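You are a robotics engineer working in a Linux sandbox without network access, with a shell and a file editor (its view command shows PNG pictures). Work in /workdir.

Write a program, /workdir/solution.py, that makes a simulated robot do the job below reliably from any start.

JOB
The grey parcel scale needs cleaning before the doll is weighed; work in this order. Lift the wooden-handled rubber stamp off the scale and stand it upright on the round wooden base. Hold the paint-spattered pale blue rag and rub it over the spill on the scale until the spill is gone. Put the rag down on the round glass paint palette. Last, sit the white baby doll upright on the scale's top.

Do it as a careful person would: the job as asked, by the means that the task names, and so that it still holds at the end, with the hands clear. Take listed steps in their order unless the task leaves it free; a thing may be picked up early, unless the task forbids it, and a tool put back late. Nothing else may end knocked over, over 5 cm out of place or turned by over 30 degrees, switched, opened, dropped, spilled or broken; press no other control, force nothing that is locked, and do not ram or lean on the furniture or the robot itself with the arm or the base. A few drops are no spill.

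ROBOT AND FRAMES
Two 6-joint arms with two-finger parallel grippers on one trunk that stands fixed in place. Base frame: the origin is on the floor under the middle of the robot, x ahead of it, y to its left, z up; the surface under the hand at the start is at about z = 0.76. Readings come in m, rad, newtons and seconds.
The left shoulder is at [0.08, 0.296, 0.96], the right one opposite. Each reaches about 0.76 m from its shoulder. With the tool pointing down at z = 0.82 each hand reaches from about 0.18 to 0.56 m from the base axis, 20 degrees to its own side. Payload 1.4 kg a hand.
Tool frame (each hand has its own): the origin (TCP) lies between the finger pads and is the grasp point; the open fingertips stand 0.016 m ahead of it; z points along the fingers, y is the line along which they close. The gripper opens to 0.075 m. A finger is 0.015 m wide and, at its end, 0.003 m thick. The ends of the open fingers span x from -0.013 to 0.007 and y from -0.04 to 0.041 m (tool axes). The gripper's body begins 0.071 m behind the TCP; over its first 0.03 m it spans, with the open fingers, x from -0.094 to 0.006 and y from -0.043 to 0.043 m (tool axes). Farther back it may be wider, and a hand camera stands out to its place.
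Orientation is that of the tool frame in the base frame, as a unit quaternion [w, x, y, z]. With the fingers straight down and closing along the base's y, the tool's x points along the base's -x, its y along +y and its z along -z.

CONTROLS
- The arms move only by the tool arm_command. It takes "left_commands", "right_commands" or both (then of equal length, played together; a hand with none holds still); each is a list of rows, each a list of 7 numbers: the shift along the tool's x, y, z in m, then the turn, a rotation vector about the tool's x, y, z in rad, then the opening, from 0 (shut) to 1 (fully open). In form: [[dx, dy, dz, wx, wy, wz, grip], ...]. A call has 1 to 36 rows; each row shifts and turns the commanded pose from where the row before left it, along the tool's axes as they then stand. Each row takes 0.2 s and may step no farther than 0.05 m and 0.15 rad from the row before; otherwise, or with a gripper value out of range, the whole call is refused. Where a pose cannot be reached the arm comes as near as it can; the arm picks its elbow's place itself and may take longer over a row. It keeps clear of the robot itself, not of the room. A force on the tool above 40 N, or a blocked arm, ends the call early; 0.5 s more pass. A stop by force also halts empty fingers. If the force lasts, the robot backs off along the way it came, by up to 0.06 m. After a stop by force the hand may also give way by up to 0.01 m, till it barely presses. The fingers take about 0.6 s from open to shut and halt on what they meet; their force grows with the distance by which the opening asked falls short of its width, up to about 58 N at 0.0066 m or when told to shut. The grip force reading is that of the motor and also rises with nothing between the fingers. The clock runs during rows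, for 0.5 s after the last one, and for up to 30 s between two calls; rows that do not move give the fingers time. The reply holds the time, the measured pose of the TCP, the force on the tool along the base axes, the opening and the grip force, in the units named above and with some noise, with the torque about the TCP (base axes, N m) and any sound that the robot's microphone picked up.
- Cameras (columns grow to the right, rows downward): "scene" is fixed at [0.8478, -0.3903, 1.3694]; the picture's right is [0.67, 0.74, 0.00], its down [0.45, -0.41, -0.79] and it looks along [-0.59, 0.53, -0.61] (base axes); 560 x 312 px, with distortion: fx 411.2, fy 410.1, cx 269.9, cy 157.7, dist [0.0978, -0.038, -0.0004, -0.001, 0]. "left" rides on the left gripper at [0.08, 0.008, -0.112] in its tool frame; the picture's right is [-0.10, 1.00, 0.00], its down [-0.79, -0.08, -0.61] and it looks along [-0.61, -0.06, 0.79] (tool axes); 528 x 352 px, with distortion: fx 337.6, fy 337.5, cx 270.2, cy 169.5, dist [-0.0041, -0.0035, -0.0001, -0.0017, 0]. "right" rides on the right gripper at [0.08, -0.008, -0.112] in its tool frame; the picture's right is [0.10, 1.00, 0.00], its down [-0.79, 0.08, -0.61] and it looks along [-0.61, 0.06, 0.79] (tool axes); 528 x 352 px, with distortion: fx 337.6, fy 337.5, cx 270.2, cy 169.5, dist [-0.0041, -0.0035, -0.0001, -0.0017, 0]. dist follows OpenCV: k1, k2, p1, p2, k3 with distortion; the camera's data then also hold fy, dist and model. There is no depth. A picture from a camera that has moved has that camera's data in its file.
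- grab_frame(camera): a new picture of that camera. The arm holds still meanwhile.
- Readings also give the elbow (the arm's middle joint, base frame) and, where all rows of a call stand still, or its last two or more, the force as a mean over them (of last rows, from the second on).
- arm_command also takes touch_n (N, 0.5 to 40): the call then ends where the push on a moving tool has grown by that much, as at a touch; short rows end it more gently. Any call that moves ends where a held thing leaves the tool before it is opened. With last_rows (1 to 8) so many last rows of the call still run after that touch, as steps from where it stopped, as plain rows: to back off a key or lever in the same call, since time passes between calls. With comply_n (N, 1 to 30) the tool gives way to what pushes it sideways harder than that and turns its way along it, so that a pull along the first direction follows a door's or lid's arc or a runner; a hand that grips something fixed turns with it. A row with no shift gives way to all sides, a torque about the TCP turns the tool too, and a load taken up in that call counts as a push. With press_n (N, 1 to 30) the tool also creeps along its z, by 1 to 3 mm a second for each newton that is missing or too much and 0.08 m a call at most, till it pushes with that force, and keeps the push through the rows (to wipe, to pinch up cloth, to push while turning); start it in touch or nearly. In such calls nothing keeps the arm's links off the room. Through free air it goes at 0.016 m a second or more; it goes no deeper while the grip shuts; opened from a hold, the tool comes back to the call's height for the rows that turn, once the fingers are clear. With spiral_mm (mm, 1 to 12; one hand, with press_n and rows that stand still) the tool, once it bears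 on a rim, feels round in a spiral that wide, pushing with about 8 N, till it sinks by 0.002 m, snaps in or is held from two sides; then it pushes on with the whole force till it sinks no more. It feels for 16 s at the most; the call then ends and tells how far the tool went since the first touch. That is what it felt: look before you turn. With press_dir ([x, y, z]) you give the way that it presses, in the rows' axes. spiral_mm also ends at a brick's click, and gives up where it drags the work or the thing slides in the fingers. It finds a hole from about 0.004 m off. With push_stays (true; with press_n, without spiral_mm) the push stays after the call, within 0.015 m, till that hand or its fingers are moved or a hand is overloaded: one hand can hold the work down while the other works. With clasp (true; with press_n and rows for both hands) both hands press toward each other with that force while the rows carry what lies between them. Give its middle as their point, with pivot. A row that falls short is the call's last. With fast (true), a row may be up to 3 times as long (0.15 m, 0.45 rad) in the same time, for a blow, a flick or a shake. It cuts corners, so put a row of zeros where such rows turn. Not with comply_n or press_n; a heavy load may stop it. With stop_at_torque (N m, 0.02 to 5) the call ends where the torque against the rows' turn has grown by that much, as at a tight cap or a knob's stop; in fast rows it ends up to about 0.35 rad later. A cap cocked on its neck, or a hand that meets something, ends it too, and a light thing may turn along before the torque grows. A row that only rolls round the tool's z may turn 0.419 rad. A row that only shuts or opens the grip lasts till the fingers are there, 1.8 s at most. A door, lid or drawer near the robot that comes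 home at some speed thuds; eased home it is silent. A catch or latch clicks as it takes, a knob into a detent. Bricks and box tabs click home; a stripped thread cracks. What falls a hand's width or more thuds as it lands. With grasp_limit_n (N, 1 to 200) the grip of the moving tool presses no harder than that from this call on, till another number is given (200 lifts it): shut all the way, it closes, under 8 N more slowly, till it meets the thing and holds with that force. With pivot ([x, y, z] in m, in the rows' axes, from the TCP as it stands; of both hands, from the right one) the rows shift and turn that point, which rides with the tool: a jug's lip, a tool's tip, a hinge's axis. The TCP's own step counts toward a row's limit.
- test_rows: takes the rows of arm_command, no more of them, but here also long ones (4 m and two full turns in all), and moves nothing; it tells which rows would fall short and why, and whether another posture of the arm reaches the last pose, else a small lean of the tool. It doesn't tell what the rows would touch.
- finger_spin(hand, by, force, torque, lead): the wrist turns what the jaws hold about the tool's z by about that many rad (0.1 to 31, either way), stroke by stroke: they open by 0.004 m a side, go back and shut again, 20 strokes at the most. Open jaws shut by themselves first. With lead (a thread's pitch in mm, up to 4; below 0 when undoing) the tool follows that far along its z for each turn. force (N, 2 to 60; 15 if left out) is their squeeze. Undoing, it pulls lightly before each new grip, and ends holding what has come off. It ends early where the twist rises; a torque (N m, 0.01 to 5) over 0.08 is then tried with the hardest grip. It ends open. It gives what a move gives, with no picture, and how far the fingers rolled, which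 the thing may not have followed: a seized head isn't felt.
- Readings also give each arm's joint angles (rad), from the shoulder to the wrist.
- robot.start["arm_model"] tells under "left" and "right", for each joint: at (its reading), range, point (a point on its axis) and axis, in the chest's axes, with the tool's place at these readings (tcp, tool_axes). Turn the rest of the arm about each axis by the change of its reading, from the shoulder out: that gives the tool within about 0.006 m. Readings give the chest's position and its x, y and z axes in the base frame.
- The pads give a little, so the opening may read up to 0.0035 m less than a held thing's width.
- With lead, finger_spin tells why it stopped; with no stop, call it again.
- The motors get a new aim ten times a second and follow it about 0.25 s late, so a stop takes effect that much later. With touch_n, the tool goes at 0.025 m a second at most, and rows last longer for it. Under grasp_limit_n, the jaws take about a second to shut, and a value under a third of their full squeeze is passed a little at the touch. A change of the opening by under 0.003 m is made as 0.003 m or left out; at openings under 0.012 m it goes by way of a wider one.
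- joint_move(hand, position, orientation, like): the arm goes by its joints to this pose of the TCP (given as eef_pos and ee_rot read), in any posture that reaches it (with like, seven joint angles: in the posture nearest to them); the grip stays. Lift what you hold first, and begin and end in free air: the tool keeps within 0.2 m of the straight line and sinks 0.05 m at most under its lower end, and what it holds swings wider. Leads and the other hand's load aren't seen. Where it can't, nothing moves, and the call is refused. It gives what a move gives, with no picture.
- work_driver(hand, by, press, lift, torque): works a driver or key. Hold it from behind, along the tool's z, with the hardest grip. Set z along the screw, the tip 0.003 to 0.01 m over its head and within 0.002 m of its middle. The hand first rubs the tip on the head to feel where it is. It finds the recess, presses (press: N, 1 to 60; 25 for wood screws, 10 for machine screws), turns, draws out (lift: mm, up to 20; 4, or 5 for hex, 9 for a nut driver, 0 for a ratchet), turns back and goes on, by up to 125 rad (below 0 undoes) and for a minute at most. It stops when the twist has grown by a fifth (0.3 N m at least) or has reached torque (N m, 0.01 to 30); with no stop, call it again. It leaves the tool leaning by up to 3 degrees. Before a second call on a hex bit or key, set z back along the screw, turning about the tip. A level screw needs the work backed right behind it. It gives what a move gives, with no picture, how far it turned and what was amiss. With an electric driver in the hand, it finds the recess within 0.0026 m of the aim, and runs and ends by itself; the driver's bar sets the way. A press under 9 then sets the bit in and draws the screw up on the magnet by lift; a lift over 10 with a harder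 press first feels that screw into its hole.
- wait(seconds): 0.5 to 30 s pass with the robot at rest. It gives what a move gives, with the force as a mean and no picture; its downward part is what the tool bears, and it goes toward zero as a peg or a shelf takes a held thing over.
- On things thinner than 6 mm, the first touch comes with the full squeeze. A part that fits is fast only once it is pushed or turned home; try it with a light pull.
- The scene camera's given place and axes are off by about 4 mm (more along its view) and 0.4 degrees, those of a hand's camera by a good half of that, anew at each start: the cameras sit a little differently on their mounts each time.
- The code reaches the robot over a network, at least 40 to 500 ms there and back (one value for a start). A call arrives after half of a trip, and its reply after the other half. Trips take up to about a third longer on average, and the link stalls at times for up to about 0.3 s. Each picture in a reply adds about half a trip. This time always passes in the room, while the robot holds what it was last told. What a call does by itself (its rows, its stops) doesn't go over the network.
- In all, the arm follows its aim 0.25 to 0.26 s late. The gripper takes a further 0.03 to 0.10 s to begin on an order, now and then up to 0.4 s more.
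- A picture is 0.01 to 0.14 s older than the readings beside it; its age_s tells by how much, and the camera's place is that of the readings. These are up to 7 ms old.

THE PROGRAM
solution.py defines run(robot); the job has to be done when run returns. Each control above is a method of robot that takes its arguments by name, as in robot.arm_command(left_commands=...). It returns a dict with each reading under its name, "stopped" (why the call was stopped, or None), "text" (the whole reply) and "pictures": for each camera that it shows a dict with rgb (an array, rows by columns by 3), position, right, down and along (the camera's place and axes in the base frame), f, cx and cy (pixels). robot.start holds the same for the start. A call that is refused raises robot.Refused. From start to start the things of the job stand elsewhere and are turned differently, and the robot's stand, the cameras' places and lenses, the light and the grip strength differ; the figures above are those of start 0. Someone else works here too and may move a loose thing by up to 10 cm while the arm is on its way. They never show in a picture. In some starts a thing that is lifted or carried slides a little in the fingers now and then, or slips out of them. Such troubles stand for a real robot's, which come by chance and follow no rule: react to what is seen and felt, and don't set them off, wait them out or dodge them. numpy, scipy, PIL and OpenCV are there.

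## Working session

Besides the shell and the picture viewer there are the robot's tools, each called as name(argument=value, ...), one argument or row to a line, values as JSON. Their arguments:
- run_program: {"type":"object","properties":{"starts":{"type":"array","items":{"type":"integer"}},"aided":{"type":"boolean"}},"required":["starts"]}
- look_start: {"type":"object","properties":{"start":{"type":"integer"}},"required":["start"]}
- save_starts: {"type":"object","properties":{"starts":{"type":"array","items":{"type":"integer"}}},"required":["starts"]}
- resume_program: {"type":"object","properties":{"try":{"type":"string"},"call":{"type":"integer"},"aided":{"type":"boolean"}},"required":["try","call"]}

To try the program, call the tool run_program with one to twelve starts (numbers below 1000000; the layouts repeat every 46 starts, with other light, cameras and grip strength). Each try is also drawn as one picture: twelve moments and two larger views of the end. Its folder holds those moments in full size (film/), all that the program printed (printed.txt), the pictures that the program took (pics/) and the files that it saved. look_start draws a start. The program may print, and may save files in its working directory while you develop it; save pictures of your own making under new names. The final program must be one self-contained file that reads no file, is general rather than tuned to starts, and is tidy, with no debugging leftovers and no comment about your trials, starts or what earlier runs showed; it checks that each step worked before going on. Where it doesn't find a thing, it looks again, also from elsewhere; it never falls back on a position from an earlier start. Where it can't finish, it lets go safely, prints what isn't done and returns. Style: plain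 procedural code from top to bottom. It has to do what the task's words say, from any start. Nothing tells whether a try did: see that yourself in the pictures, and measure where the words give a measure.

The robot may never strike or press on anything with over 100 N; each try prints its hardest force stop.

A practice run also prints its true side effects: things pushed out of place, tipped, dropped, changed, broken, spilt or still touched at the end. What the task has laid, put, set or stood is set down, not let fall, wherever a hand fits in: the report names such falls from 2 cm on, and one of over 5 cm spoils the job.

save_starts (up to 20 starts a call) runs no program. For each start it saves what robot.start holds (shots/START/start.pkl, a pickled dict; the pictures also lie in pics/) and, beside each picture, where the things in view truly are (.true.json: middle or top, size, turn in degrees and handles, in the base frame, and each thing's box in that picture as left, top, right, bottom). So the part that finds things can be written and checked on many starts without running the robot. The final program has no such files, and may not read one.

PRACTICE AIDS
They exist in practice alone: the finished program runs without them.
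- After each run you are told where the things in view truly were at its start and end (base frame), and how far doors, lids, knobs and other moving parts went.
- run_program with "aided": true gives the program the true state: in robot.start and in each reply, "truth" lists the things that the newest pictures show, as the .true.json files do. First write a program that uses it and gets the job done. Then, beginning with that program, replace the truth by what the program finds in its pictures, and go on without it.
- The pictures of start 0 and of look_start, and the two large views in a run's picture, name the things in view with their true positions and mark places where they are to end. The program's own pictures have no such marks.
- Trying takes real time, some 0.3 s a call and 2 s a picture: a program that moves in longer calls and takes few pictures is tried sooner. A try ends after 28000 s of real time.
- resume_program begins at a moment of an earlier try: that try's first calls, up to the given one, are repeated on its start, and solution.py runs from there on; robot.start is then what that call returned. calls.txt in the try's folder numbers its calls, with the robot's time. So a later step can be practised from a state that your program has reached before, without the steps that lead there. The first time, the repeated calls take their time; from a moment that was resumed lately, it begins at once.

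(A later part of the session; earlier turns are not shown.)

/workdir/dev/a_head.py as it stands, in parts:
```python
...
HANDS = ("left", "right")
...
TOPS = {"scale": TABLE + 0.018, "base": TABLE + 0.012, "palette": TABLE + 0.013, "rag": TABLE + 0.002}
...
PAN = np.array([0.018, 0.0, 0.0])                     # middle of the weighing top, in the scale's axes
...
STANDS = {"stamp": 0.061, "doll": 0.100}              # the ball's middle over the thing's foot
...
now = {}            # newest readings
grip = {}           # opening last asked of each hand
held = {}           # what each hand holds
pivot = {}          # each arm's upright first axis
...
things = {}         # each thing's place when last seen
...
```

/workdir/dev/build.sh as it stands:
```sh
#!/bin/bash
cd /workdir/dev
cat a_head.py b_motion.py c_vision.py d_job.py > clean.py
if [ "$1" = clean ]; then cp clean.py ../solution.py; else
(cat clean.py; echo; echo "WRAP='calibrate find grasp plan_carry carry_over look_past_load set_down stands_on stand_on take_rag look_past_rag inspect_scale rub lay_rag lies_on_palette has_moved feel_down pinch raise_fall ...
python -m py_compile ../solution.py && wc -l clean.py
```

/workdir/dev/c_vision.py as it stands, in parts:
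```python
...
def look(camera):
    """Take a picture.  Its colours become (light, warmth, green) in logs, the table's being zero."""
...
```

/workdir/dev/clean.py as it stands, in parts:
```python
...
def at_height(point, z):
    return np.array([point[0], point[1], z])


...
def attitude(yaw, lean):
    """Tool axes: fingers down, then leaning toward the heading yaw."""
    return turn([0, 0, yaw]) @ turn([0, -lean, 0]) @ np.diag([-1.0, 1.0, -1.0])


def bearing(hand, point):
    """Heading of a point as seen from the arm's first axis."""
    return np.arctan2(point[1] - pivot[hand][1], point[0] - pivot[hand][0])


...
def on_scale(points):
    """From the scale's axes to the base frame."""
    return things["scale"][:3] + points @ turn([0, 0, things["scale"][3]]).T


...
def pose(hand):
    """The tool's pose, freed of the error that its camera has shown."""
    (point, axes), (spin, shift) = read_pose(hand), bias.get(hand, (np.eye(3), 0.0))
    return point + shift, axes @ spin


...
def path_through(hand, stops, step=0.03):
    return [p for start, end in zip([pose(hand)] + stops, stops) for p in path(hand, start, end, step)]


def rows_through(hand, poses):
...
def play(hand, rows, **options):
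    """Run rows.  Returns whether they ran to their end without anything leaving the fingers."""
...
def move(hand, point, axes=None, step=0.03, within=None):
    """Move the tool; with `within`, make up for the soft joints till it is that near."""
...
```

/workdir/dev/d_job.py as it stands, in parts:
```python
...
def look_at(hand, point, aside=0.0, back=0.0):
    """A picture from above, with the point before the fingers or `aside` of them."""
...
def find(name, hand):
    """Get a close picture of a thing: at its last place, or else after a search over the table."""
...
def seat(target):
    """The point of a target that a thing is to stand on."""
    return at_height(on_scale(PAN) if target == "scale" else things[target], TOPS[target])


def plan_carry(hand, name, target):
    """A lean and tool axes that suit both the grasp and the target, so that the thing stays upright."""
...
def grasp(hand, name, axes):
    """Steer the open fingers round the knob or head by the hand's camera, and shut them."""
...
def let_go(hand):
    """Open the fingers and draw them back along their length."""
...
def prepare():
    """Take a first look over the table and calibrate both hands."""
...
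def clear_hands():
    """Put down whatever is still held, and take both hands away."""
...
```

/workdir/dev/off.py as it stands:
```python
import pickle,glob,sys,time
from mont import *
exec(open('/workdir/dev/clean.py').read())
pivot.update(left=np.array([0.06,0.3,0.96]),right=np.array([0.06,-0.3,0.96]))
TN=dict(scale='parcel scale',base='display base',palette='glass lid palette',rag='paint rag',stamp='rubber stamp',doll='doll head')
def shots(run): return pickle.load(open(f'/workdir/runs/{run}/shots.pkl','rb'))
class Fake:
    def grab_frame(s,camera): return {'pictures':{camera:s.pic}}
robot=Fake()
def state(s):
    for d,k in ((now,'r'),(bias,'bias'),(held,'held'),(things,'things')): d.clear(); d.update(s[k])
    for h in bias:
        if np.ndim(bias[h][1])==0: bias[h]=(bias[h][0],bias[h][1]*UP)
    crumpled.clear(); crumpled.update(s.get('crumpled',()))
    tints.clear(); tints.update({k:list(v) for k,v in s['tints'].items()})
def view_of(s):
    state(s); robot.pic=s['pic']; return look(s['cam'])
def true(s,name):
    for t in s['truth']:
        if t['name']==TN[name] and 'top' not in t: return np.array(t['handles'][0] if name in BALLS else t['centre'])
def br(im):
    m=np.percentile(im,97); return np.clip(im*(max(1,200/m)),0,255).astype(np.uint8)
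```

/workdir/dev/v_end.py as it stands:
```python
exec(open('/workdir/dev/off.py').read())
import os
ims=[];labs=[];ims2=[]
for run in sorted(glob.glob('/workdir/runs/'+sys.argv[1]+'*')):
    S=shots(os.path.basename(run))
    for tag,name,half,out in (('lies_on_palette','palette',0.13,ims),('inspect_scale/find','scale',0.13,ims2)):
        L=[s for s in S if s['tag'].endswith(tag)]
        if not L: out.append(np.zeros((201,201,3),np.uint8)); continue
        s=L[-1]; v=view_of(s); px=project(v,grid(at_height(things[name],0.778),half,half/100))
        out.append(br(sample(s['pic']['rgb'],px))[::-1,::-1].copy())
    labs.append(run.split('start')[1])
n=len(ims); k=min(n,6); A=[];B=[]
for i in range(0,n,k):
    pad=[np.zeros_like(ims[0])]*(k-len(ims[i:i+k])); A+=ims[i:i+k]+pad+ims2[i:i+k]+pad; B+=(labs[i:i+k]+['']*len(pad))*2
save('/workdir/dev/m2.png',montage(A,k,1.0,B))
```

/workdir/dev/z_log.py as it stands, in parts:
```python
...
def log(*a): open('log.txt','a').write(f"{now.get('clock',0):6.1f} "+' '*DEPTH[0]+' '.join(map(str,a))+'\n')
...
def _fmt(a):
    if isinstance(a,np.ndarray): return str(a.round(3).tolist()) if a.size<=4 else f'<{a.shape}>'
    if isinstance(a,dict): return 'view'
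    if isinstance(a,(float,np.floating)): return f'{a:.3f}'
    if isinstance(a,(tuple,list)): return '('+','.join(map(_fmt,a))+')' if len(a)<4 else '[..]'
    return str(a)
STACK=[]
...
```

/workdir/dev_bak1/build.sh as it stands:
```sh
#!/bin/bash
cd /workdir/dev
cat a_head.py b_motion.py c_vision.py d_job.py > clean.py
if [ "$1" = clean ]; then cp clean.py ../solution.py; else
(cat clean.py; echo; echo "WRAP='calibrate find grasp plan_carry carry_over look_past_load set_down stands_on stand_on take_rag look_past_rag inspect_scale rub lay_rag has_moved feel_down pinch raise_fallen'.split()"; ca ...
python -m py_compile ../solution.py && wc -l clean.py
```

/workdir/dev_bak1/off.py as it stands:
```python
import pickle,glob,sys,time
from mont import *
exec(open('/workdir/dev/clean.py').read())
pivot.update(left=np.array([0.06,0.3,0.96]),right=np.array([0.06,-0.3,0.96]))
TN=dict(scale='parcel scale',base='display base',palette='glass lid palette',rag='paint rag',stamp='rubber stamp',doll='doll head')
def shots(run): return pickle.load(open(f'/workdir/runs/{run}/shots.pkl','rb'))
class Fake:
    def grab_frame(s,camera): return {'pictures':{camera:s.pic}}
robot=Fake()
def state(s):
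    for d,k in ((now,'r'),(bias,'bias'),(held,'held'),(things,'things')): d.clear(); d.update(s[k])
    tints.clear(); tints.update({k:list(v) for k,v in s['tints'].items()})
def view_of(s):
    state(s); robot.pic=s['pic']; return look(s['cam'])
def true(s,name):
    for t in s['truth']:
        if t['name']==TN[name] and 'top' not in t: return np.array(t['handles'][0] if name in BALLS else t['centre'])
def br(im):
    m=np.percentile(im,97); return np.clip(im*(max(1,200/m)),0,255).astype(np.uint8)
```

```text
truly, at the start (base frame, m): rubber stamp middle [0.346, 0.081, 0.817], turned 130.0 degrees; display base top [0.458, -0.197, 0.771], turned 18.0 degrees; paint rag middle [0.253, 0.308, 0.761], its own corners [[0.143, 0.401, 0.761], [0.158, 0.204, 0.761], [0.356, 0.218, 0.761], [0.341, 0.415, 0.761]], 100% lying open; glass lid palette middle [0.502, 0.33, 0.768], turned -99.0 degrees; baby doll middle [0.303, -0.243, 0.795], turned 2.0 degrees; parcel scale pan top [0.298, 0.07, 0.778], turned -90.0 degrees; doll head middle [0.303, -0.241, 0.86], turned to 0.0 degrees (shut 0.0, open 90.0); parcel scale middle [0.28, 0.07, 0.769], turned -90.0 degrees; doll left arm middle [0.268, -0.226, 0.805], turned to -0.0 degrees (shut 0.0, open 60.0); doll right arm middle [0.337, -0.224, 0.805], turned to -0.0 degrees (shut 0.0, open 60.0); doll left leg middle [0.276, -0.213, 0.771], turned to -0.0 degrees (shut 0.0, open 80.0); doll right leg middle [0.327, -0.211, 0.771], turned to 0.0 degrees (shut 0.0, open 80.0); display base middle [0.458, -0.197, 0.766], turned 18.0 degrees; moss bag middle [0.529, 0.04, 0.77]; silicone finger cap middle [0.448, 0.457, 0.767], turned 161.0 degrees; silicone finger cap middle [0.5, 0.473, 0.767], turned -137.0 degrees
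truly, at the end (base frame, m): rubber stamp middle [0.456, -0.193, 0.811], turned 127.0 degrees; display base top [0.458, -0.197, 0.771], turned 18.0 degrees; paint rag middle [0.495, 0.346, 0.786], its own corners [[0.501, 0.356, 0.776], [0.499, 0.279, 0.774], [0.508, 0.322, 0.777], [0.512, 0.418, 0.767]], 25% lying open; glass lid palette middle [0.502, 0.33, 0.768], turned -99.0 degrees; baby doll middle [0.299, 0.074, 0.813], turned 44.0 degrees; silicone finger cap middle [0.448, 0.457, 0.767], turned 161.0 degrees; silicone finger cap middle [0.5, 0.473, 0.767], turned -137.0 degrees; silicone finger cap middle [0.53, 0.551, 0.767], turned -161.0 degrees; doll right arm middle [0.312, 0.111, 0.823], turned to -0.0 degrees (shut 0.0, open 60.0); doll right leg middle [0.296, 0.114, 0.789], turned to 0.0 degrees (shut 0.0, open 80.0); doll head middle [0.298, 0.076, 0.878], turned to -0.9 degrees (shut 0.0, open 90.0); display base middle [0.458, -0.197, 0.766], turned 18.0 degrees; glue gun trigger middle [0.563, 0.599, 0.777], turned to -0.0 degrees (shut 0.0, open 17.0); doll left leg middle [0.259, 0.079, 0.789], turned to 0.0 degrees (shut 0.0, open 80.0); doll left arm middle [0.262, 0.063, 0.823], turned to -0.0 degrees (shut 0.0, open 60.0); glue gun switch middle [0.573, 0.644, 0.795], slid to 0.008 (shut 0.0, open 0.008)
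truly, parts that move: doll head turns from 0 (shut) to 90 (open) degrees: 0 at the start, -0.9 to 0 on the way, -0.9 at the end; doll left arm turns from 0 (shut) to 60 (open) degrees: -0 at the start, -0 to -0 on the way, -0 at the end; doll right arm turns from 0 (shut) to 60 (open) degrees: -0 at the start, -0 to -0 on the way, -0 at the end; doll left leg turns from 0 (shut) to 80 (open) degrees: -0 at the start, -0 to -0 on the way, 0 at the end; doll right leg turns from 0 (shut) to 80 (open) degrees: 0 at the start, 0 to 0 on the way, 0 at the end; parcel scale tare button slides from 0 (shut) to 2 (open) mm: -0 at the start, -0 to -0 on the way, -0 at the end; glue gun trigger turns from 0 (shut) to 17 (open) degrees: -0 at the start, -0 to -0 on the way, -0 at the end; loaded glue stick slides from 0 (shut) to 110 (open) mm: 0 at the start, 0 to 0 on the way, 0 at the end
Done: find the things
Done: stand the stamp on the wooden base
Done: wipe the spill off the scale
Done: put the rag on the palette
Done: sit the doll on the scale

start 694: the program ran to its end; ended at 219 s after 182 calls; force stops 0; side effects: none; picture: runs/014_start694/film.png
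truly, at the start (base frame, m): rubber stamp middle [0.402, 0.082, 0.817], turned -90.0 degrees; display base top [0.454, -0.115, 0.771], turned -8.0 degrees; paint rag middle [0.303, 0.308, 0.761], its own corners [[0.193, 0.401, 0.761], [0.208, 0.204, 0.761], [0.406, 0.218, 0.761], [0.391, 0.415, 0.761]], 100% lying open; glass lid palette middle [0.542, 0.304, 0.768], turned 114.0 degrees; baby doll middle [0.216, -0.089, 0.795], turned -175.0 degrees; parcel scale pan top [0.348, 0.07, 0.778], turned -90.0 degrees; doll head middle [0.216, -0.091, 0.86], turned to -0.0 degrees (shut 0.0, open 90.0); doll left arm middle [0.252, -0.104, 0.805], turned to -0.0 degrees (shut 0.0, open 60.0); parcel scale tare button middle [0.244, 0.015, 0.779], slid to -0.0 (shut 0.0, open 0.002); doll left leg middle [0.244, -0.118, 0.771], turned to -0.0 degrees (shut 0.0, open 80.0); doll right leg middle [0.193, -0.122, 0.771], turned to -0.0 degrees (shut 0.0, open 80.0); parcel scale middle [0.33, 0.07, 0.769], turned -90.0 degrees; display base middle [0.454, -0.115, 0.766], turned -8.0 degrees; silicone finger cap middle [0.498, 0.457, 0.767], turned 161.0 degrees; moss bag middle [0.579, 0.04, 0.77]
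truly, at the end (base frame, m): rubber stamp middle [0.449, -0.113, 0.811], turned -111.0 degrees; display base top [0.454, -0.115, 0.771], turned -7.0 degrees; paint rag middle [0.541, 0.317, 0.787], its own corners [[0.507, 0.317, 0.775], [0.492, 0.31, 0.773], [0.595, 0.308, 0.773], [0.61, 0.322, 0.779]], 23% lying open; glass lid palette middle [0.542, 0.304, 0.768], turned 114.0 degrees; baby doll middle [0.346, 0.067, 0.813], turned -177.0 degrees; parcel scale pan top [0.348, 0.07, 0.778], turned -90.0 degrees; silicone finger cap middle [0.498, 0.457, 0.767], turned 161.0 degrees; silicone finger cap middle [0.55, 0.473, 0.767], turned -137.0 degrees; doll head middle [0.347, 0.065, 0.878], turned to -0.0 degrees (shut 0.0, open 90.0); parcel scale middle [0.33, 0.07, 0.769], turned -90.0 degrees; silicone finger cap middle [0.58, 0.551, 0.767], turned -161.0 degrees; doll left arm middle [0.382, 0.051, 0.823], turned to -0.0 degrees (shut 0.0, open 60.0); doll right leg middle [0.323, 0.035, 0.789], turned to 0.0 degrees (shut 0.0, open 80.0)
truly, parts that move: doll head turns from 0 (shut) to 90 (open) degrees: -0 at the start, -0 to -0 on the way, -0 at the end; doll left arm turns from 0 (shut) to 60 (open) degrees: -0 at the start, -0 to -0 on the way, -0 at the end; parcel scale tare button slides from 0 (shut) to 2 (open) mm: -0 at the start, -0 to -0 on the way, -0 at the end; doll left leg turns from 0 (shut) to 80 (open) degrees: -0 at the start, -0 to -0 on the way, 0 at the end; doll right leg turns from 0 (shut) to 80 (open) degrees: -0 at the start, -0 to -0 on the way, 0 at the end; doll right arm turns from 0 (shut) to 60 (open) degrees: -0 at the start, -0 to -0 on the way, -0 at the end; glue gun trigger turns from 0 (shut) to 17 (open) degrees: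 -0 at the start, -0 to -0 on the way, -0 at the end
Done: find the things
Done: stand the stamp on the wooden base
Done: wipe the spill off the scale
Done: put the rag on the palette
Done: sit the doll on the scale

start 741: the program ran to its end; ended at 228 s after 176 calls; force stops 0; side effects: none; picture: runs/014_start741/film.png
truly, at the start (base frame, m): rubber stamp middle [0.39, 0.117, 0.817], turned 79.0 degrees; display base top [0.568, -0.029, 0.771], turned -72.0 degrees; paint rag middle [0.303, 0.358, 0.761], its own corners [[0.193, 0.451, 0.761], [0.208, 0.254, 0.761], [0.406, 0.268, 0.761], [0.391, 0.465, 0.761]], 100% lying open; glass lid palette middle [0.527, 0.359, 0.768], turned -85.0 degrees; baby doll middle [0.365, -0.024, 0.795], turned -172.0 degrees; parcel scale pan top [0.348, 0.12, 0.778], turned -90.0 degrees; doll head middle [0.365, -0.026, 0.86], turned to 0.0 degrees (shut 0.0, open 90.0); doll right arm middle [0.333, -0.047, 0.805], turned to -0.0 degrees (shut 0.0, open 60.0); parcel scale tare button middle [0.244, 0.065, 0.779], slid to -0.0 (shut 0.0, open 0.002); doll left arm middle [0.402, -0.037, 0.805], turned to -0.0 degrees (shut 0.0, open 60.0); doll right leg middle [0.344, -0.058, 0.771], turned to 0.0 degrees (shut 0.0, open 80.0); doll left leg middle [0.395, -0.051, 0.771], turned to 0.0 degrees (shut 0.0, open 80.0); parcel scale middle [0.33, 0.12, 0.769], turned -90.0 degrees; silicone finger cap middle [0.498, 0.508, 0.767], turned 161.0 degrees; silicone finger cap middle [0.55, 0.523, 0.767], turned -137.0 degrees; silicone finger cap middle [0.58, 0.601, 0.767], turned -161.0 degrees
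truly, at the end (base frame, m): rubber stamp middle [0.581, -0.029, 0.811], turned 106.0 degrees; display base top [0.568, -0.029, 0.771], turned -72.0 degrees; paint rag middle [0.522, 0.386, 0.79], its own corners [[0.506, 0.363, 0.779], [0.513, 0.373, 0.78], [0.576, 0.382, 0.776], [0.571, 0.392, 0.774]], 20% lying open; glass lid palette middle [0.527, 0.359, 0.768], turned -85.0 degrees; baby doll middle [0.356, 0.126, 0.813], turned -158.0 degrees; silicone finger cap middle [0.498, 0.508, 0.767], turned 161.0 degrees; doll head middle [0.356, 0.124, 0.878], turned to -0.0 degrees (shut 0.0, open 90.0); silicone finger cap middle [0.55, 0.523, 0.767], turned -137.0 degrees; doll left arm middle [0.395, 0.122, 0.823], turned to -0.0 degrees (shut 0.0, open 60.0); doll right arm middle [0.33, 0.096, 0.823], turned to -0.0 degrees (shut 0.0, open 60.0); parcel scale middle [0.33, 0.12, 0.769], turned -90.0 degrees; doll left leg middle [0.391, 0.107, 0.789], turned to 0.0 degrees (shut 0.0, open 80.0); doll right leg middle [0.344, 0.087, 0.789], turned to 0.0 degrees (shut 0.0, open 80.0); parcel scale tare button middle [0.244, 0.065, 0.779], slid to -0.0 (shut 0.0, open 0.002); silicone finger cap middle [0.58, 0.601, 0.767], turned -161.0 degrees
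truly, parts that move: doll head turns from 0 (shut) to 90 (open) degrees: 0 at the start, 0 to 0 on the way, -0 at the end; doll right arm turns from 0 (shut) to 60 (open) degrees: -0 at the start, -0 to -0 on the way, -0 at the end; parcel scale tare button slides from 0 (shut) to 2 (open) mm: -0 at the start, -0 to -0 on the way, -0 at the end; doll left arm turns from 0 (shut) to 60 (open) degrees: -0 at the start, -0 to -0 on the way, -0 at the end; doll right leg turns from 0 (shut) to 80 (open) degrees: 0 at the start, 0 to 0 on the way, 0 at the end; doll left leg turns from 0 (shut) to 80 (open) degrees: 0 at the start, 0 to 0 on the way, 0 at the end; glue gun trigger turns from 0 (shut) to 17 (open) degrees: -0 at the start, -0 to -0 on the way, -0 at the end; loaded glue stick slides from 0 (shut) to 110 (open) mm: 0 at the start, 0 to 0 on the way, 0 at the end
Done: find the things
Done: stand the stamp on the wooden base
Done: wipe the spill off the scale
Done: put the rag on the palette
Done: sit the doll on the scale

start 788: the program ran to its end; ended at 228 s after 175 calls; force stops 0; side effects: none; picture: runs/014_start788/film.png
truly, at the start (base frame, m): rubber stamp middle [0.334, 0.117, 0.817], turned 106.0 degrees; display base top [0.496, -0.093, 0.771], turned -20.0 degrees; paint rag middle [0.253, 0.358, 0.761], its own corners [[0.143, 0.451, 0.761], [0.158, 0.254, 0.761], [0.356, 0.268, 0.761], [0.341, 0.465, 0.761]], 100% lying open; glass lid palette middle [0.501, 0.324, 0.768], turned -178.0 degrees; baby doll middle [0.277, -0.239, 0.795], turned 71.0 degrees; parcel scale pan top [0.298, 0.12, 0.778], turned -90.0 degrees; parcel scale tare button middle [0.194, 0.065, 0.779], slid to -0.0 (shut 0.0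, open 0.002); parcel scale middle [0.28, 0.12, 0.769], turned -90.0 degrees; doll right arm middle [0.271, -0.2, 0.805], turned to -0.0 degrees (shut 0.0, open 60.0); doll head middle [0.275, -0.238, 0.86], turned to 0.0 degrees (shut 0.0, open 90.0); doll right leg middle [0.256, -0.205, 0.771], turned to 0.0 degrees (shut 0.0, open 80.0); display base middle [0.496, -0.093, 0.766], turned -20.0 degrees; moss bag middle [0.529, 0.09, 0.77]; silicone finger cap middle [0.448, 0.507, 0.767], turned 161.0 degrees; silicone finger cap middle [0.5, 0.523, 0.767], turned -137.0 degrees; yarn comb middle [0.67, -0.04, 0.762], turned -82.0 degrees
truly, at the end (base frame, m): rubber stamp middle [0.491, -0.093, 0.811], turned 75.0 degrees; display base top [0.496, -0.093, 0.771], turned -20.0 degrees; paint rag middle [0.503, 0.329, 0.789], its own corners [[0.511, 0.373, 0.774], [0.497, 0.281, 0.774], [0.451, 0.332, 0.773], [0.554, 0.377, 0.77]], 22% lying open; glass lid palette middle [0.501, 0.324, 0.768], turned -178.0 degrees; baby doll middle [0.306, 0.133, 0.813], turned 117.0 degrees; parcel scale pan top [0.298, 0.12, 0.778], turned -90.0 degrees; silicone finger cap middle [0.448, 0.507, 0.767], turned 161.0 degrees; doll head middle [0.304, 0.132, 0.878], turned to 0.1 degrees (shut 0.0, open 90.0); silicone finger cap middle [0.5, 0.523, 0.767], turned -137.0 degrees; parcel scale middle [0.28, 0.12, 0.769], turned -90.0 degrees; doll left arm middle [0.305, 0.094, 0.823], turned to -0.0 degrees (shut 0.0, open 60.0); doll left leg middle [0.29, 0.096, 0.789], turned to 0.0 degrees (shut 0.0, open 80.0); silicone finger cap middle [0.53, 0.601, 0.767], turned -161.0 degrees; parcel scale tare button middle [0.194, 0.065, 0.779], slid to -0.0 (shut 0.0, open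 0.002); glue gun trigger middle [0.563, 0.649, 0.777], turned to -0.0 degrees (shut 0.0, open 17.0); yarn end middle [0.612, 0.54, 0.761], its own corners [[0.602, 0.558, 0.761], [0.616, 0.519, 0.761], [0.62, 0.52, 0.761], [0.613, 0.547, 0.761]], 100% lying open
truly, parts that move: parcel scale tare button slides from 0 (shut) to 2 (open) mm: -0 at the start, -0 to -0 on the way, -0 at the end; doll right arm turns from 0 (shut) to 60 (open) degrees: -0 at the start, -0 to -0 on the way, -0 at the end; doll head turns from 0 (shut) to 90 (open) degrees: 0 at the start, 0 to 0.1 on the way, 0.1 at the end; doll right leg turns from 0 (shut) to 80 (open) degrees: 0 at the start, 0 to 0 on the way, -0 at the end; glue gun trigger turns from 0 (shut) to 17 (open) degrees: -0 at the start, -0 to -0 on the way, -0 at the end; doll left leg turns from 0 (shut) to 80 (open) degrees: -0 at the start, -0 to -0 on the way, 0 at the end; doll left arm turns from 0 (shut) to 60 (open) degrees: -0 at the start, -0 to -0 on the way, -0 at the end
Done: find the things
Done: stand the stamp on the wooden base
Done: wipe the spill off the scale
Done: put the rag on the palette
Done: sit the doll on the scale

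start 835: the program ran to its end; ended at 271 s after 168 calls; force stops 0; side effects: none; picture: runs/014_start835/film.png
truly, at the start (base frame, m): rubber stamp middle [0.509, 0.059, 0.817], turned 3.0 degrees; display base top [0.555, -0.183, 0.771], turned -66.0 degrees; paint rag middle [0.403, 0.308, 0.761], its own corners [[0.293, 0.401, 0.761], [0.308, 0.204, 0.761], [0.506, 0.218, 0.761], [0.491, 0.415, 0.761]], 100% lying open; glass lid palette middle [0.641, 0.302, 0.768], turned 89.0 degrees; baby doll middle [0.325, -0.243, 0.795], turned -10.0 degrees; parcel scale pan top [0.448, 0.07, 0.778], turned -90.0 degrees; doll head middle [0.325, -0.241, 0.86], turned to -0.0 degrees (shut 0.0, open 90.0); doll left arm middle [0.294, -0.219, 0.805], turned to -0.0 degrees (shut 0.0, open 60.0); doll right arm middle [0.362, -0.231, 0.805], turned to -0.0 degrees (shut 0.0, open 60.0); doll left leg middle [0.305, -0.208, 0.771], turned to 0.0 degrees (shut 0.0, open 80.0); doll right leg middle [0.355, -0.217, 0.771], turned to -0.0 degrees (shut 0.0, open 80.0); parcel scale tare button middle [0.344, 0.015, 0.779], slid to -0.0 (shut 0.0, open 0.002); parcel scale middle [0.43, 0.07, 0.769], turned -90.0 degrees; display base middle [0.555, -0.183, 0.766], turned -66.0 degrees; moss bag middle [0.679, 0.04, 0.77]
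truly, at the end (base frame, m): rubber stamp middle [0.543, -0.181, 0.811], turned 10.0 degrees; display base top [0.555, -0.183, 0.771], turned -66.0 degrees; paint rag middle [0.636, 0.29, 0.788], its own corners [[0.611, 0.297, 0.775], [0.613, 0.284, 0.775], [0.685, 0.29, 0.774], [0.697, 0.308, 0.776]], 22% lying open; glass lid palette middle [0.641, 0.302, 0.768], turned 89.0 degrees; baby doll middle [0.455, 0.076, 0.813], turned 25.0 degrees; parcel scale pan top [0.448, 0.07, 0.778], turned -90.0 degrees; silicone finger cap middle [0.598, 0.457, 0.767], turned 161.0 degrees; display base middle [0.555, -0.183, 0.766], turned -66.0 degrees
truly, parts that move: doll head turns from 0 (shut) to 90 (open) degrees: -0 at the start, -0 to 0.1 on the way, 0.1 at the end; doll left arm turns from 0 (shut) to 60 (open) degrees: -0 at the start, -0 to -0 on the way, -0 at the end; doll right arm turns from 0 (shut) to 60 (open) degrees: -0 at the start, -0 to -0 on the way, -0 at the end; doll left leg turns from 0 (shut) to 80 (open) degrees: 0 at the start, 0 to 0 on the way, 0 at the end; doll right leg turns from 0 (shut) to 80 (open) degrees: -0 at the start, -0 to -0 on the way, 0 at the end; parcel scale tare button slides from 0 (shut) to 2 (open) mm: -0 at the start, -0 to -0 on the way, -0 at the end; glue gun trigger turns from 0 (shut) to 17 (open) degrees: -0 at the start, -0 to -0 on the way, -0 at the end
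Done: find the things
Done: stand the stamp on the wooden base
Done: wipe the spill off the scale
Done: put the rag on the palette
Done: sit the doll on the scale

start 882: the program ran to its end; ended at 246 s after 186 calls; force stops 0; side effects: none; picture: runs/014_start882/film.png
truly, at the start (base frame, m): rubber stamp middle [0.416, 0.079, 0.817], turned 15.0 degrees; display base top [0.459, -0.21, 0.771], turned 145.0 degrees; paint rag middle [0.303, 0.308, 0.761], its own corners [[0.193, 0.401, 0.761], [0.208, 0.204, 0.761], [0.406, 0.218, 0.761], [0.391, 0.415, 0.761]], 100% lying open; glass lid palette middle [0.543, 0.276, 0.768], turned 172.0 degrees; baby doll middle [0.25, -0.112, 0.795], turned 6.0 degrees; parcel scale pan top [0.348, 0.07, 0.778], turned -90.0 degrees; doll head middle [0.25, -0.11, 0.86], turned to -0.0 degrees (shut 0.0, open 90.0); doll right arm middle [0.283, -0.09, 0.805], turned to -0.0 degrees (shut 0.0, open 60.0); doll left arm middle [0.214, -0.097, 0.805], turned to -0.0 degrees (shut 0.0, open 60.0); parcel scale tare button middle [0.244, 0.015, 0.779], slid to -0.0 (shut 0.0, open 0.002); doll right leg middle [0.272, -0.078, 0.771], turned to 0.0 degrees (shut 0.0, open 80.0); doll left leg middle [0.221, -0.084, 0.771], turned to -0.0 degrees (shut 0.0, open 80.0); parcel scale middle [0.33, 0.07, 0.769], turned -90.0 degrees; display base middle [0.459, -0.21, 0.766], turned 145.0 degrees; silicone finger cap middle [0.498, 0.458, 0.767], turned 161.0 degrees; moss bag middle [0.579, 0.04, 0.77]
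truly, at the end (base frame, m): rubber stamp middle [0.456, -0.208, 0.811], turned -18.0 degrees; display base top [0.459, -0.21, 0.771], turned 145.0 degrees; paint rag middle [0.537, 0.272, 0.786], its own corners [[0.475, 0.327, 0.768], [0.504, 0.269, 0.775], [0.597, 0.27, 0.773], [0.572, 0.285, 0.775]], 22% lying open; glass lid palette middle [0.543, 0.276, 0.768], turned 172.0 degrees; baby doll middle [0.349, 0.071, 0.813], turned 14.0 degrees; parcel scale pan top [0.348, 0.07, 0.778], turned -90.0 degrees; silicone finger cap middle [0.498, 0.458, 0.767], turned 161.0 degrees; silicone finger cap middle [0.55, 0.473, 0.767], turned -137.0 degrees; doll head middle [0.349, 0.073, 0.878], turned to -0.4 degrees (shut 0.0, open 90.0); display base middle [0.459, -0.21, 0.766], turned 145.0 degrees; doll left leg middle [0.317, 0.095, 0.789], turned to -0.0 degrees (shut 0.0, open 80.0); doll right arm middle [0.379, 0.097, 0.823], turned to -0.0 degrees (shut 0.0, open 60.0); doll right leg middle [0.367, 0.107, 0.789], turned to -0.0 degrees (shut 0.0, open 80.0); silicone finger cap middle [0.58, 0.551, 0.767], turned -161.0 degrees; parcel scale middle [0.33, 0.07, 0.769], turned -90.0 degrees
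truly, parts that move: doll head turns from 0 (shut) to 90 (open) degrees: -0 at the start, -0.4 to -0 on the way, -0.4 at the end; doll right arm turns from 0 (shut) to 60 (open) degrees: -0 at the start, -0 to -0 on the way, -0 at the end; doll left arm turns from 0 (shut) to 60 (open) degrees: -0 at the start, -0 to -0 on the way, -0 at the end; parcel scale tare button slides from 0 (shut) to 2 (open) mm: -0 at the start, -0 to -0 on the way, -0 at the end; doll right leg turns from 0 (shut) to 80 (open) degrees: 0 at the start, 0 to 0 on the way, -0 at the end; doll left leg turns from 0 (shut) to 80 (open) degrees: -0 at the start, -0 to -0 on the way, -0 at the end; glue gun trigger turns from 0 (shut) to 17 (open) degrees: -0 at the start, -0 to -0 on the way, -0 at the end
Done: find the things
Done: stand the stamp on the wooden base
Done: wipe the spill off the scale
Done: put the rag on the palette
Done: sit the doll on the scale

start 929: the program ran to its end; ended at 262 s after 177 calls; force stops 0; side effects: none; picture: runs/014_start929/film.png
truly, at the start (base frame, m): rubber stamp middle [0.504, 0.086, 0.817], turned -64.0 degrees; display base top [0.644, -0.08, 0.771], turned -72.0 degrees; paint rag middle [0.403, 0.308, 0.761], its own corners [[0.293, 0.401, 0.761], [0.308, 0.204, 0.761], [0.506, 0.218, 0.761], [0.491, 0.415, 0.761]], 100% lying open; glass lid palette middle [0.653, 0.289, 0.768], turned 15.0 degrees; baby doll middle [0.304, -0.191, 0.795], turned 98.0 degrees; parcel scale pan top [0.448, 0.07, 0.778], turned -90.0 degrees; doll head middle [0.302, -0.191, 0.86], turned to -0.0 degrees (shut 0.0, open 90.0); doll right arm middle [0.281, -0.159, 0.805], turned to -0.0 degrees (shut 0.0, open 60.0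); doll left arm middle [0.29, -0.228, 0.805], turned to -0.0 degrees (shut 0.0, open 60.0); doll right leg middle [0.27, -0.17, 0.771], turned to 0.0 degrees (shut 0.0, open 80.0); parcel scale tare button middle [0.344, 0.015, 0.779], slid to -0.0 (shut 0.0, open 0.002); doll left leg middle [0.277, -0.22, 0.771], turned to 0.0 degrees (shut 0.0, open 80.0); parcel scale middle [0.43, 0.07, 0.769], turned -90.0 degrees; display base middle [0.644, -0.08, 0.766], turned -72.0 degrees; silicone finger cap middle [0.598, 0.458, 0.767], turned 161.0 degrees; moss bag middle [0.679, 0.04, 0.77]
truly, at the end (base frame, m): rubber stamp middle [0.643, -0.078, 0.811], turned -84.0 degrees; display base top [0.644, -0.08, 0.771], turned -72.0 degrees; paint rag middle [0.665, 0.306, 0.785], its own corners [[0.645, 0.316, 0.776], [0.648, 0.282, 0.778], [0.697, 0.283, 0.778], [0.748, 0.328, 0.761]], 28% lying open; glass lid palette middle [0.653, 0.289, 0.768], turned 15.0 degrees; silicone finger cap middle [0.598, 0.458, 0.767], turned 161.0 degrees
truly, parts that move: doll head turns from 0 (shut) to 90 (open) degrees: -0 at the start, -0.1 to 0.1 on the way, -0.1 at the end; doll right arm turns from 0 (shut) to 60 (open) degrees: -0 at the start, -0 to -0 on the way, -0 at the end; doll left arm turns from 0 (shut) to 60 (open) degrees: -0 at the start, -0 to -0 on the way, -0 at the end; doll right leg turns from 0 (shut) to 80 (open) degrees: 0 at the start, 0 to 0 on the way, 0 at the end; parcel scale tare button slides from 0 (shut) to 2 (open) mm: -0 at the start, -0 to -0 on the way, -0 at the end; doll left leg turns from 0 (shut) to 80 (open) degrees: 0 at the start, 0 to 0 on the way, 0 at the end; glue gun trigger turns from 0 (shut) to 17 (open) degrees: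 -0 at the start, -0 to -0 on the way, -0 at the end
Done: find the things
Done: stand the stamp on the wooden base
Done: wipe the spill off the scale
Done: put the rag on the palette
Done: sit the doll on the scale

start 1208: the program ran to its end; ended at 251 s after 171 calls; force stops 0; side effects: none; picture: runs/014_start1208/film.png
truly, at the start (base frame, m): rubber stamp middle [0.381, 0.123, 0.817], turned 68.0 degrees; display base top [0.588, -0.044, 0.771], turned 18.0 degrees; paint rag middle [0.303, 0.358, 0.761], its own corners [[0.193, 0.451, 0.761], [0.208, 0.254, 0.761], [0.406, 0.268, 0.761], [0.391, 0.465, 0.761]], 100% lying open; glass lid palette middle [0.545, 0.357, 0.768], turned -96.0 degrees; baby doll middle [0.283, -0.184, 0.795], turned 134.0 degrees; parcel scale pan top [0.348, 0.12, 0.778], turned -90.0 degrees; doll head middle [0.282, -0.185, 0.86], turned to -0.0 degrees (shut 0.0, open 90.0); doll right arm middle [0.246, -0.172, 0.805], turned to -0.0 degrees (shut 0.0, open 60.0); parcel scale tare button middle [0.244, 0.065, 0.779], slid to -0.0 (shut 0.0, open 0.002); doll right leg middle [0.243, -0.187, 0.771], turned to -0.0 degrees (shut 0.0, open 80.0); doll left arm middle [0.294, -0.222, 0.805], turned to -0.0 degrees (shut 0.0, open 60.0); parcel scale middle [0.33, 0.12, 0.769], turned -90.0 degrees; doll left leg middle [0.278, -0.224, 0.771], turned to -0.0 degrees (shut 0.0, open 80.0); display base middle [0.588, -0.044, 0.766], turned 18.0 degrees; moss bag middle [0.579, 0.09, 0.77]; silicone finger cap middle [0.498, 0.507, 0.767], turned 161.0 degrees
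truly, at the end (base frame, m): rubber stamp middle [0.594, -0.042, 0.811], turned 41.0 degrees; display base top [0.588, -0.044, 0.771], turned 18.0 degrees; paint rag middle [0.541, 0.38, 0.787], its own corners [[0.471, 0.366, 0.781], [0.532, 0.324, 0.776], [0.623, 0.375, 0.773], [0.627, 0.393, 0.765]], 28% lying open; glass lid palette middle [0.545, 0.357, 0.768], turned -96.0 degrees; baby doll middle [0.347, 0.117, 0.813], turned 165.0 degrees; parcel scale pan top [0.348, 0.12, 0.778], turned -90.0 degrees; silicone finger cap middle [0.498, 0.507, 0.767], turned 161.0 degrees; doll head middle [0.347, 0.115, 0.878], turned to -0.1 degrees (shut 0.0, open 90.0); doll right arm middle [0.309, 0.108, 0.823], turned to -0.0 degrees (shut 0.0, open 60.0); parcel scale middle [0.33, 0.12, 0.769], turned -90.0 degrees; silicone finger cap middle [0.55, 0.523, 0.767], turned -137.0 degrees; doll left arm middle [0.376, 0.091, 0.823], turned to -0.0 degrees (shut 0.0, open 60.0); parcel scale tare button middle [0.244, 0.065, 0.779], slid to -0.0 (shut 0.0, open 0.002); doll left leg middle [0.364, 0.081, 0.789], turned to 0.0 degrees (shut 0.0, open 80.0); silicone finger cap middle [0.58, 0.601, 0.767], turned -161.0 degrees
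truly, parts that move: doll head turns from 0 (shut) to 90 (open) degrees: -0 at the start, -0.1 to -0 on the way, -0.1 at the end; doll right arm turns from 0 (shut) to 60 (open) degrees: -0 at the start, -0 to -0 on the way, -0 at the end; parcel scale tare button slides from 0 (shut) to 2 (open) mm: -0 at the start, -0 to -0 on the way, -0 at the end; doll right leg turns from 0 (shut) to 80 (open) degrees: -0 at the start, -0 to -0 on the way, 0 at the end; doll left arm turns from 0 (shut) to 60 (open) degrees: -0 at the start, -0 to -0 on the way, -0 at the end; doll left leg turns from 0 (shut) to 80 (open) degrees: -0 at the start, -0 to -0 on the way, 0 at the end; loaded glue stick slides from 0 (shut) to 110 (open) mm: 0 at the start, 0 to 0 on the way, 0 at the end
Done: find the things
Done: stand the stamp on the wooden base
Done: wipe the spill off the scale
Done: put the rag on the palette
Done: sit the doll on the scale

start 1301: the program ran to its end; ended at 282 s after 177 calls; force stops 0; side effects: none; picture: runs/014_start1301/film.png
truly, at the start (base frame, m): rubber stamp middle [0.357, 0.119, 0.817], turned -99.0 degrees; display base top [0.52, -0.066, 0.771], turned 46.0 degrees; paint rag middle [0.253, 0.358, 0.761], its own corners [[0.143, 0.451, 0.761], [0.158, 0.254, 0.761], [0.356, 0.268, 0.761], [0.341, 0.465, 0.761]], 100% lying open; glass lid palette middle [0.515, 0.368, 0.768], turned -93.0 degrees; baby doll middle [0.231, -0.064, 0.795], turned -108.0 degrees; parcel scale pan top [0.298, 0.12, 0.778], turned -90.0 degrees; doll head middle [0.233, -0.065, 0.86], turned to -0.0 degrees (shut 0.0, open 90.0); doll left arm middle [0.259, -0.037, 0.805], turned to -0.0 degrees (shut 0.0, open 60.0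); doll right arm middle [0.238, -0.103, 0.805], turned to -0.0 degrees (shut 0.0, open 60.0); doll left leg middle [0.268, -0.049, 0.771], turned to -0.0 degrees (shut 0.0, open 80.0); doll right leg middle [0.253, -0.098, 0.771], turned to -0.0 degrees (shut 0.0, open 80.0); parcel scale tare button middle [0.194, 0.065, 0.779], slid to -0.0 (shut 0.0, open 0.002); parcel scale middle [0.28, 0.12, 0.769], turned -90.0 degrees; display base middle [0.52, -0.066, 0.766], turned 46.0 degrees; moss bag middle [0.529, 0.09, 0.77]; silicone finger cap middle [0.448, 0.507, 0.767], turned 161.0 degrees
truly, at the end (base frame, m): rubber stamp middle [0.519, -0.07, 0.811], turned -125.0 degrees; display base top [0.52, -0.066, 0.771], turned 46.0 degrees; paint rag middle [0.508, 0.38, 0.789], its own corners [[0.517, 0.394, 0.776], [0.493, 0.425, 0.773], [0.523, 0.378, 0.776], [0.573, 0.405, 0.771]], 22% lying open; glass lid palette middle [0.515, 0.368, 0.768], turned -93.0 degrees; baby doll middle [0.297, 0.122, 0.813], turned -104.0 degrees; parcel scale pan top [0.298, 0.12, 0.778], turned -90.0 degrees; silicone finger cap middle [0.448, 0.507, 0.767], turned 161.0 degrees; doll head middle [0.299, 0.122, 0.878], turned to 4.6 degrees (shut 0.0, open 90.0); doll left arm middle [0.323, 0.152, 0.823], turned to -0.0 degrees (shut 0.0, open 60.0); silicone finger cap middle [0.5, 0.523, 0.767], turned -137.0 degrees; doll left leg middle [0.333, 0.14, 0.789], turned to -0.0 degrees (shut 0.0, open 80.0); parcel scale middle [0.28, 0.12, 0.769], turned -90.0 degrees; doll right arm middle [0.307, 0.084, 0.823], turned to -0.0 degrees (shut 0.0, open 60.0); doll right leg middle [0.321, 0.09, 0.789], turned to -0.0 degrees (shut 0.0, open 80.0); silicone finger cap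 middle [0.53, 0.601, 0.767], turned -161.0 degrees; parcel scale tare button middle [0.194, 0.065, 0.779], slid to -0.0 (shut 0.0, open 0.002)
truly, parts that move: doll head turns from 0 (shut) to 90 (open) degrees: -0 at the start, -0 to 4.6 on the way, 4.6 at the end; doll left arm turns from 0 (shut) to 60 (open) degrees: -0 at the start, -0 to -0 on the way, -0 at the end; doll right arm turns from 0 (shut) to 60 (open) degrees: -0 at the start, -0 to -0 on the way, -0 at the end; doll left leg turns from 0 (shut) to 80 (open) degrees: -0 at the start, -0 to -0 on the way, -0 at the end; doll right leg turns from 0 (shut) to 80 (open) degrees: -0 at the start, -0 to -0 on the way, -0 at the end; parcel scale tare button slides from 0 (shut) to 2 (open) mm: -0 at the start, -0 to -0 on the way, -0 at the end; glue gun trigger turns from 0 (shut) to 17 (open) degrees: -0 at the start, -0 to -0 on the way, -0 at the end; glue gun stand turns from 70 (shut) to 0 (open) degrees: 0 at the start, 0 to 0 on the way, 0 at the end
Done: find the things
Done: stand the stamp on the wooden base
Done: wipe the spill off the scale
Done: put the rag on the palette
Done: sit the doll on the scale
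```

```bash
cd /workdir/runs && for d in 014*; do echo == $d; grep -E "MISS|STOP|SOUND|< (rub|grasp|take_rag|lies_on|stands_on|lay_rag|stand_on|has_moved) (False|None)|has_moved True" $d/log.txt | cut -c1-170;  grep -E "< grasp" $d/log.txt | grep -o "op [0-9.]*" | tr '\n' ' '; grep -E "< inspect" $d/log.txt | grep -oE "inspect_scale (<\([0-9]+|\[\])" | tr '\n' ' '; echo; done; cd ../dev; python v_end.py 014
```

```text
== 014_start1208
  62.3   < has_moved False 
  95.5  < has_moved False 
 133.0  < has_moved False 
 185.0  < has_moved False 
 193.7   MISS palette #25 left  r [0] other 0.29 shift None err None 0.2s
 228.3   < has_moved False 
op 0.0303 op 0.0547 inspect_scale <(5762 inspect_scale [] 
== 014_start1301
  69.4   < has_moved False 
 100.2   MISS rag #15 left  r [0] other 0.3 shift None err None 0.3s
 112.8  < has_moved False 
 155.2  < has_moved False 
 211.9  < has_moved False 
 259.1   < has_moved False 
op 0.0298 op 0.0543 inspect_scale <(5760 inspect_scale [] 
== 014_start506
  56.6   < has_moved False 
  86.9  < has_moved False 
 124.8  < has_moved False 
 176.4  < has_moved False 
 215.7   < has_moved False 
op 0.03 op 0.0543 inspect_scale <(5888 inspect_scale [] 
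== 014_start553
  66.2   < has_moved False 
  97.7  < has_moved False 
 133.8  < has_moved False 
 184.3  < has_moved False 
 231.2   < has_moved False 
op 0.0302 op 0.0542 inspect_scale <(5875 inspect_scale [] 
== 014_start600
  54.2   < has_moved False 
  83.1  < has_moved False 
 118.9  < has_moved False 
 167.5  < has_moved False 
 207.0   < has_moved False 
op 0.0301 op 0.0539 inspect_scale <(5672 inspect_scale [] 
== 014_start647
  53.7   < has_moved False 
  82.5   MISS rag #16 scene  r [0] other 0.15 shift None err None 0.3s
  82.5  < has_moved False 
 114.5  < has_moved False 
 165.5  < has_moved False 
 204.5   < has_moved False 
op 0.0296 op 0.0549 inspect_scale <(5789 inspect_scale [] 
== 014_start694
  59.2   < has_moved False 
  84.2  < has_moved False 
 116.1  < has_moved False 
 161.4   MISS palette #26 scene  r [0] other 0.27 shift None err None 0.2s
 161.4  < has_moved False 
 171.3   MISS palette #27 left  r [0] other 0.31 shift None err None 0.2s
 201.6   < has_moved False 
op 0.0302 op 0.054 inspect_scale <(5711 inspect_scale [] 
== 014_start741
  58.1   < has_moved False 
  87.4  < has_moved False 
 121.7  < has_moved False 
 169.7  < has_moved False 
 206.7   < has_moved False 
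op 0.0298 op 0.0544 inspect_scale <(5798 inspect_scale [] 
== 014_start788
  57.0   < has_moved False 
  85.2  < has_moved False 
 120.1   MISS scale #21 scene  r [0] other 0.19 shift None err None 0.5s
 120.1  < has_moved False 
 167.5  < has_moved False 
 207.2   < has_moved False 
op 0.03 op 0.0535 inspect_scale <(5817 inspect_scale [] 
== 014_start835
  54.3   MISS stamp #11 right  r [0] other 0.54 shift None err None 0.7s
  69.7   < has_moved False 
 103.0  < has_moved False 
 148.7  < has_moved False 
 205.5  < has_moved False 
 250.3   < has_moved False 
op 0.0298 op 0.0539 inspect_scale <(5960 inspect_scale [] 
== 014_start882
  67.8   < has_moved False 
  98.0  < has_moved False 
 132.1  < has_moved False 
 183.6  < has_moved False 
 226.8   < has_moved False 
op 0.0304 op 0.0546 inspect_scale <(5643 inspect_scale [] 
== 014_start929
   6.8 MISS scale #0 scene  r [0] other 0.15 shift None err None 2.7s
   6.8 MISS base #0 scene  r [0] other 0.16 shift None err None 0.8s
   6.8 MISS rag #0 scene  r [0] other 0.18 shift None err None 1.3s
  70.9    MISS base #15 scene  r [0] other 0.0 shift None err None 0.2s
  70.9   < has_moved False 
 105.4  < has_moved False 
 144.5  < has_moved False 
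 193.2  < has_moved False 
 238.3    MISS scale #37 scene  r [0] other 0.02 shift None err None 0.4s
 238.3   < has_moved False 
op 0.0304 op 0.0543 inspect_scale <(5505 inspect_scale [] 
```

View /workdir/dev/m2.png

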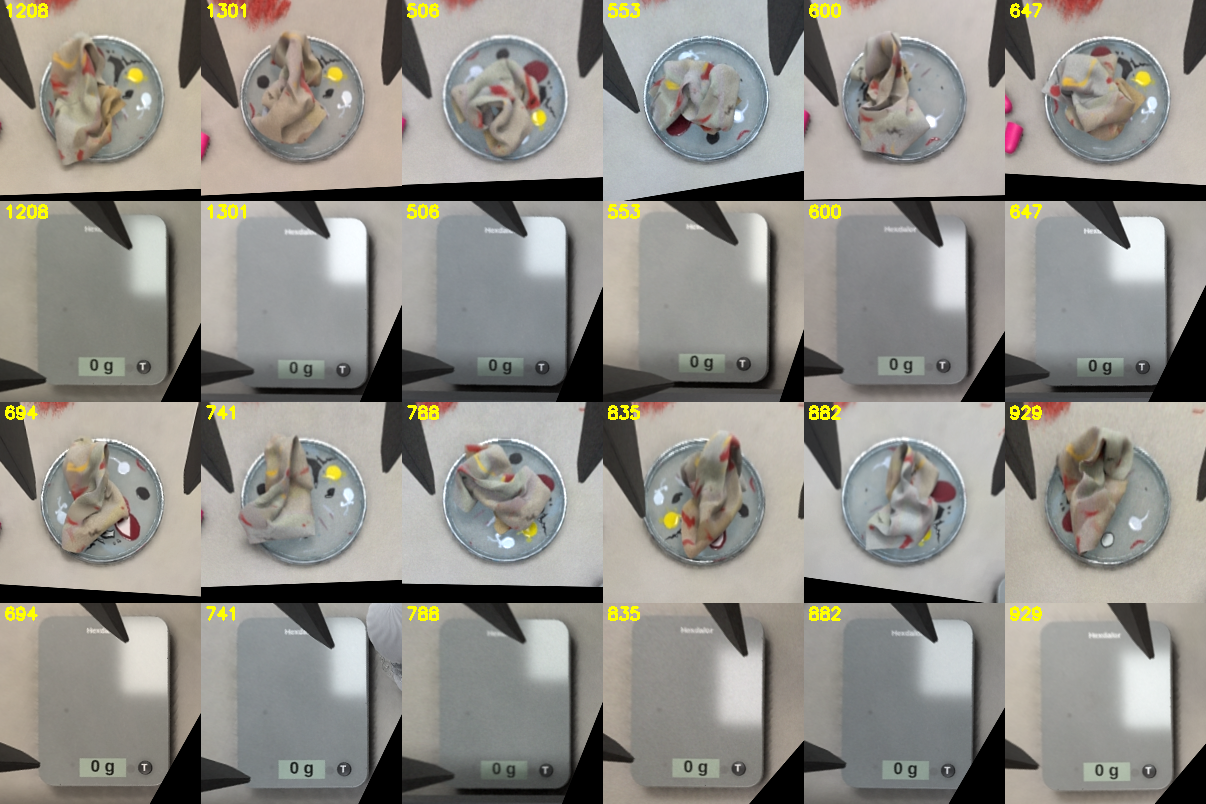

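```bash
cd /workdir/dev && cat > f_drop2.py <<'EOF'

RNG=[None]
def info(name):
    if name=='doll': b=LAST['baby doll',False]; return np.array(LAST['doll head',False]['centre']),np.array(b['centre']),b.get('tilt')
    b=LAST['rubber stamp',False]; return np.array(b['handles'][0]),np.array(b['centre']),b.get('tilt')
def drops(hand,name,target):
    rng=RNG[0]
    for k in range(4):
        if not (find(target,hand) and find(name,hand)): return
        lean,axes=plan_carry(hand,name,target)
        if axes is None or not grasp(hand,name,axes): let_go(hand); continue
        p=pose(hand)[0]; height=TOPS['scale']+0.022+STANDS[name]
        move(hand,[max(p[0],0.255),p[1],height],step=0.012,within=0.005)
        goal=at_height(seat(target),height); t=rng.uniform(0.3,0.8)
        if name=='stamp' and k: goal=at_height(on_scale(PAN)+(0.05,-0.2,0),height)
        start=pose(hand); mid=start[0]+t*(goal-start[0]); ax=attitude(bearing(hand,mid),lean)
        rows=rows_through(hand,path_through(hand,[(mid,ax),(mid+0.06*(goal-p)/np.linalg.norm(goal-p),ax)],0.02))
        for r in rows[-3:]: r[6]=1.0
        held.pop(hand); grip[hand]=1.0; play(hand,rows); now.update(robot.wait(seconds=1.5)); p=pose(hand)[0]; let_go(hand)
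        things[name]=np.append(at_height(p,things[name][2]),0)
        STACK.append('fallen'+name); look_at(hand,p); STACK.pop()
        ball,body,tilt=info(name); log('DROP',name,k,_fmt(p),'ball',_fmt(ball),'body',_fmt(body),'tilt',tilt,'axis',_fmt((body-ball)/np.linalg.norm(body-ball)))
        if tilt and tilt>30:
            STACK.append('lying'+name); look_at(hand,ball); look_at(hand,ball,back=0.06); look_at(hand,ball,aside=0.05); look('scene'); STACK.pop(); things.pop(name); return
def job(r):
    global robot
    robot=r; now.update(r.start); RNG[0]=np.random.default_rng(int(abs(r.start['pictures']['scene']['position'][0])*1e4))
    for hand in HANDS:
        grip[hand]=1.0; pivot[hand]=at_height(robot.start["arm_model"][hand]["point"][0], now["chest position"][2])
    prepare(); drops('right','stamp','base'); drops('right','doll','scale'); clear_hands()
_run=job
EOF
./build.sh f_drop2.py
```

```text
1061 clean.py
```

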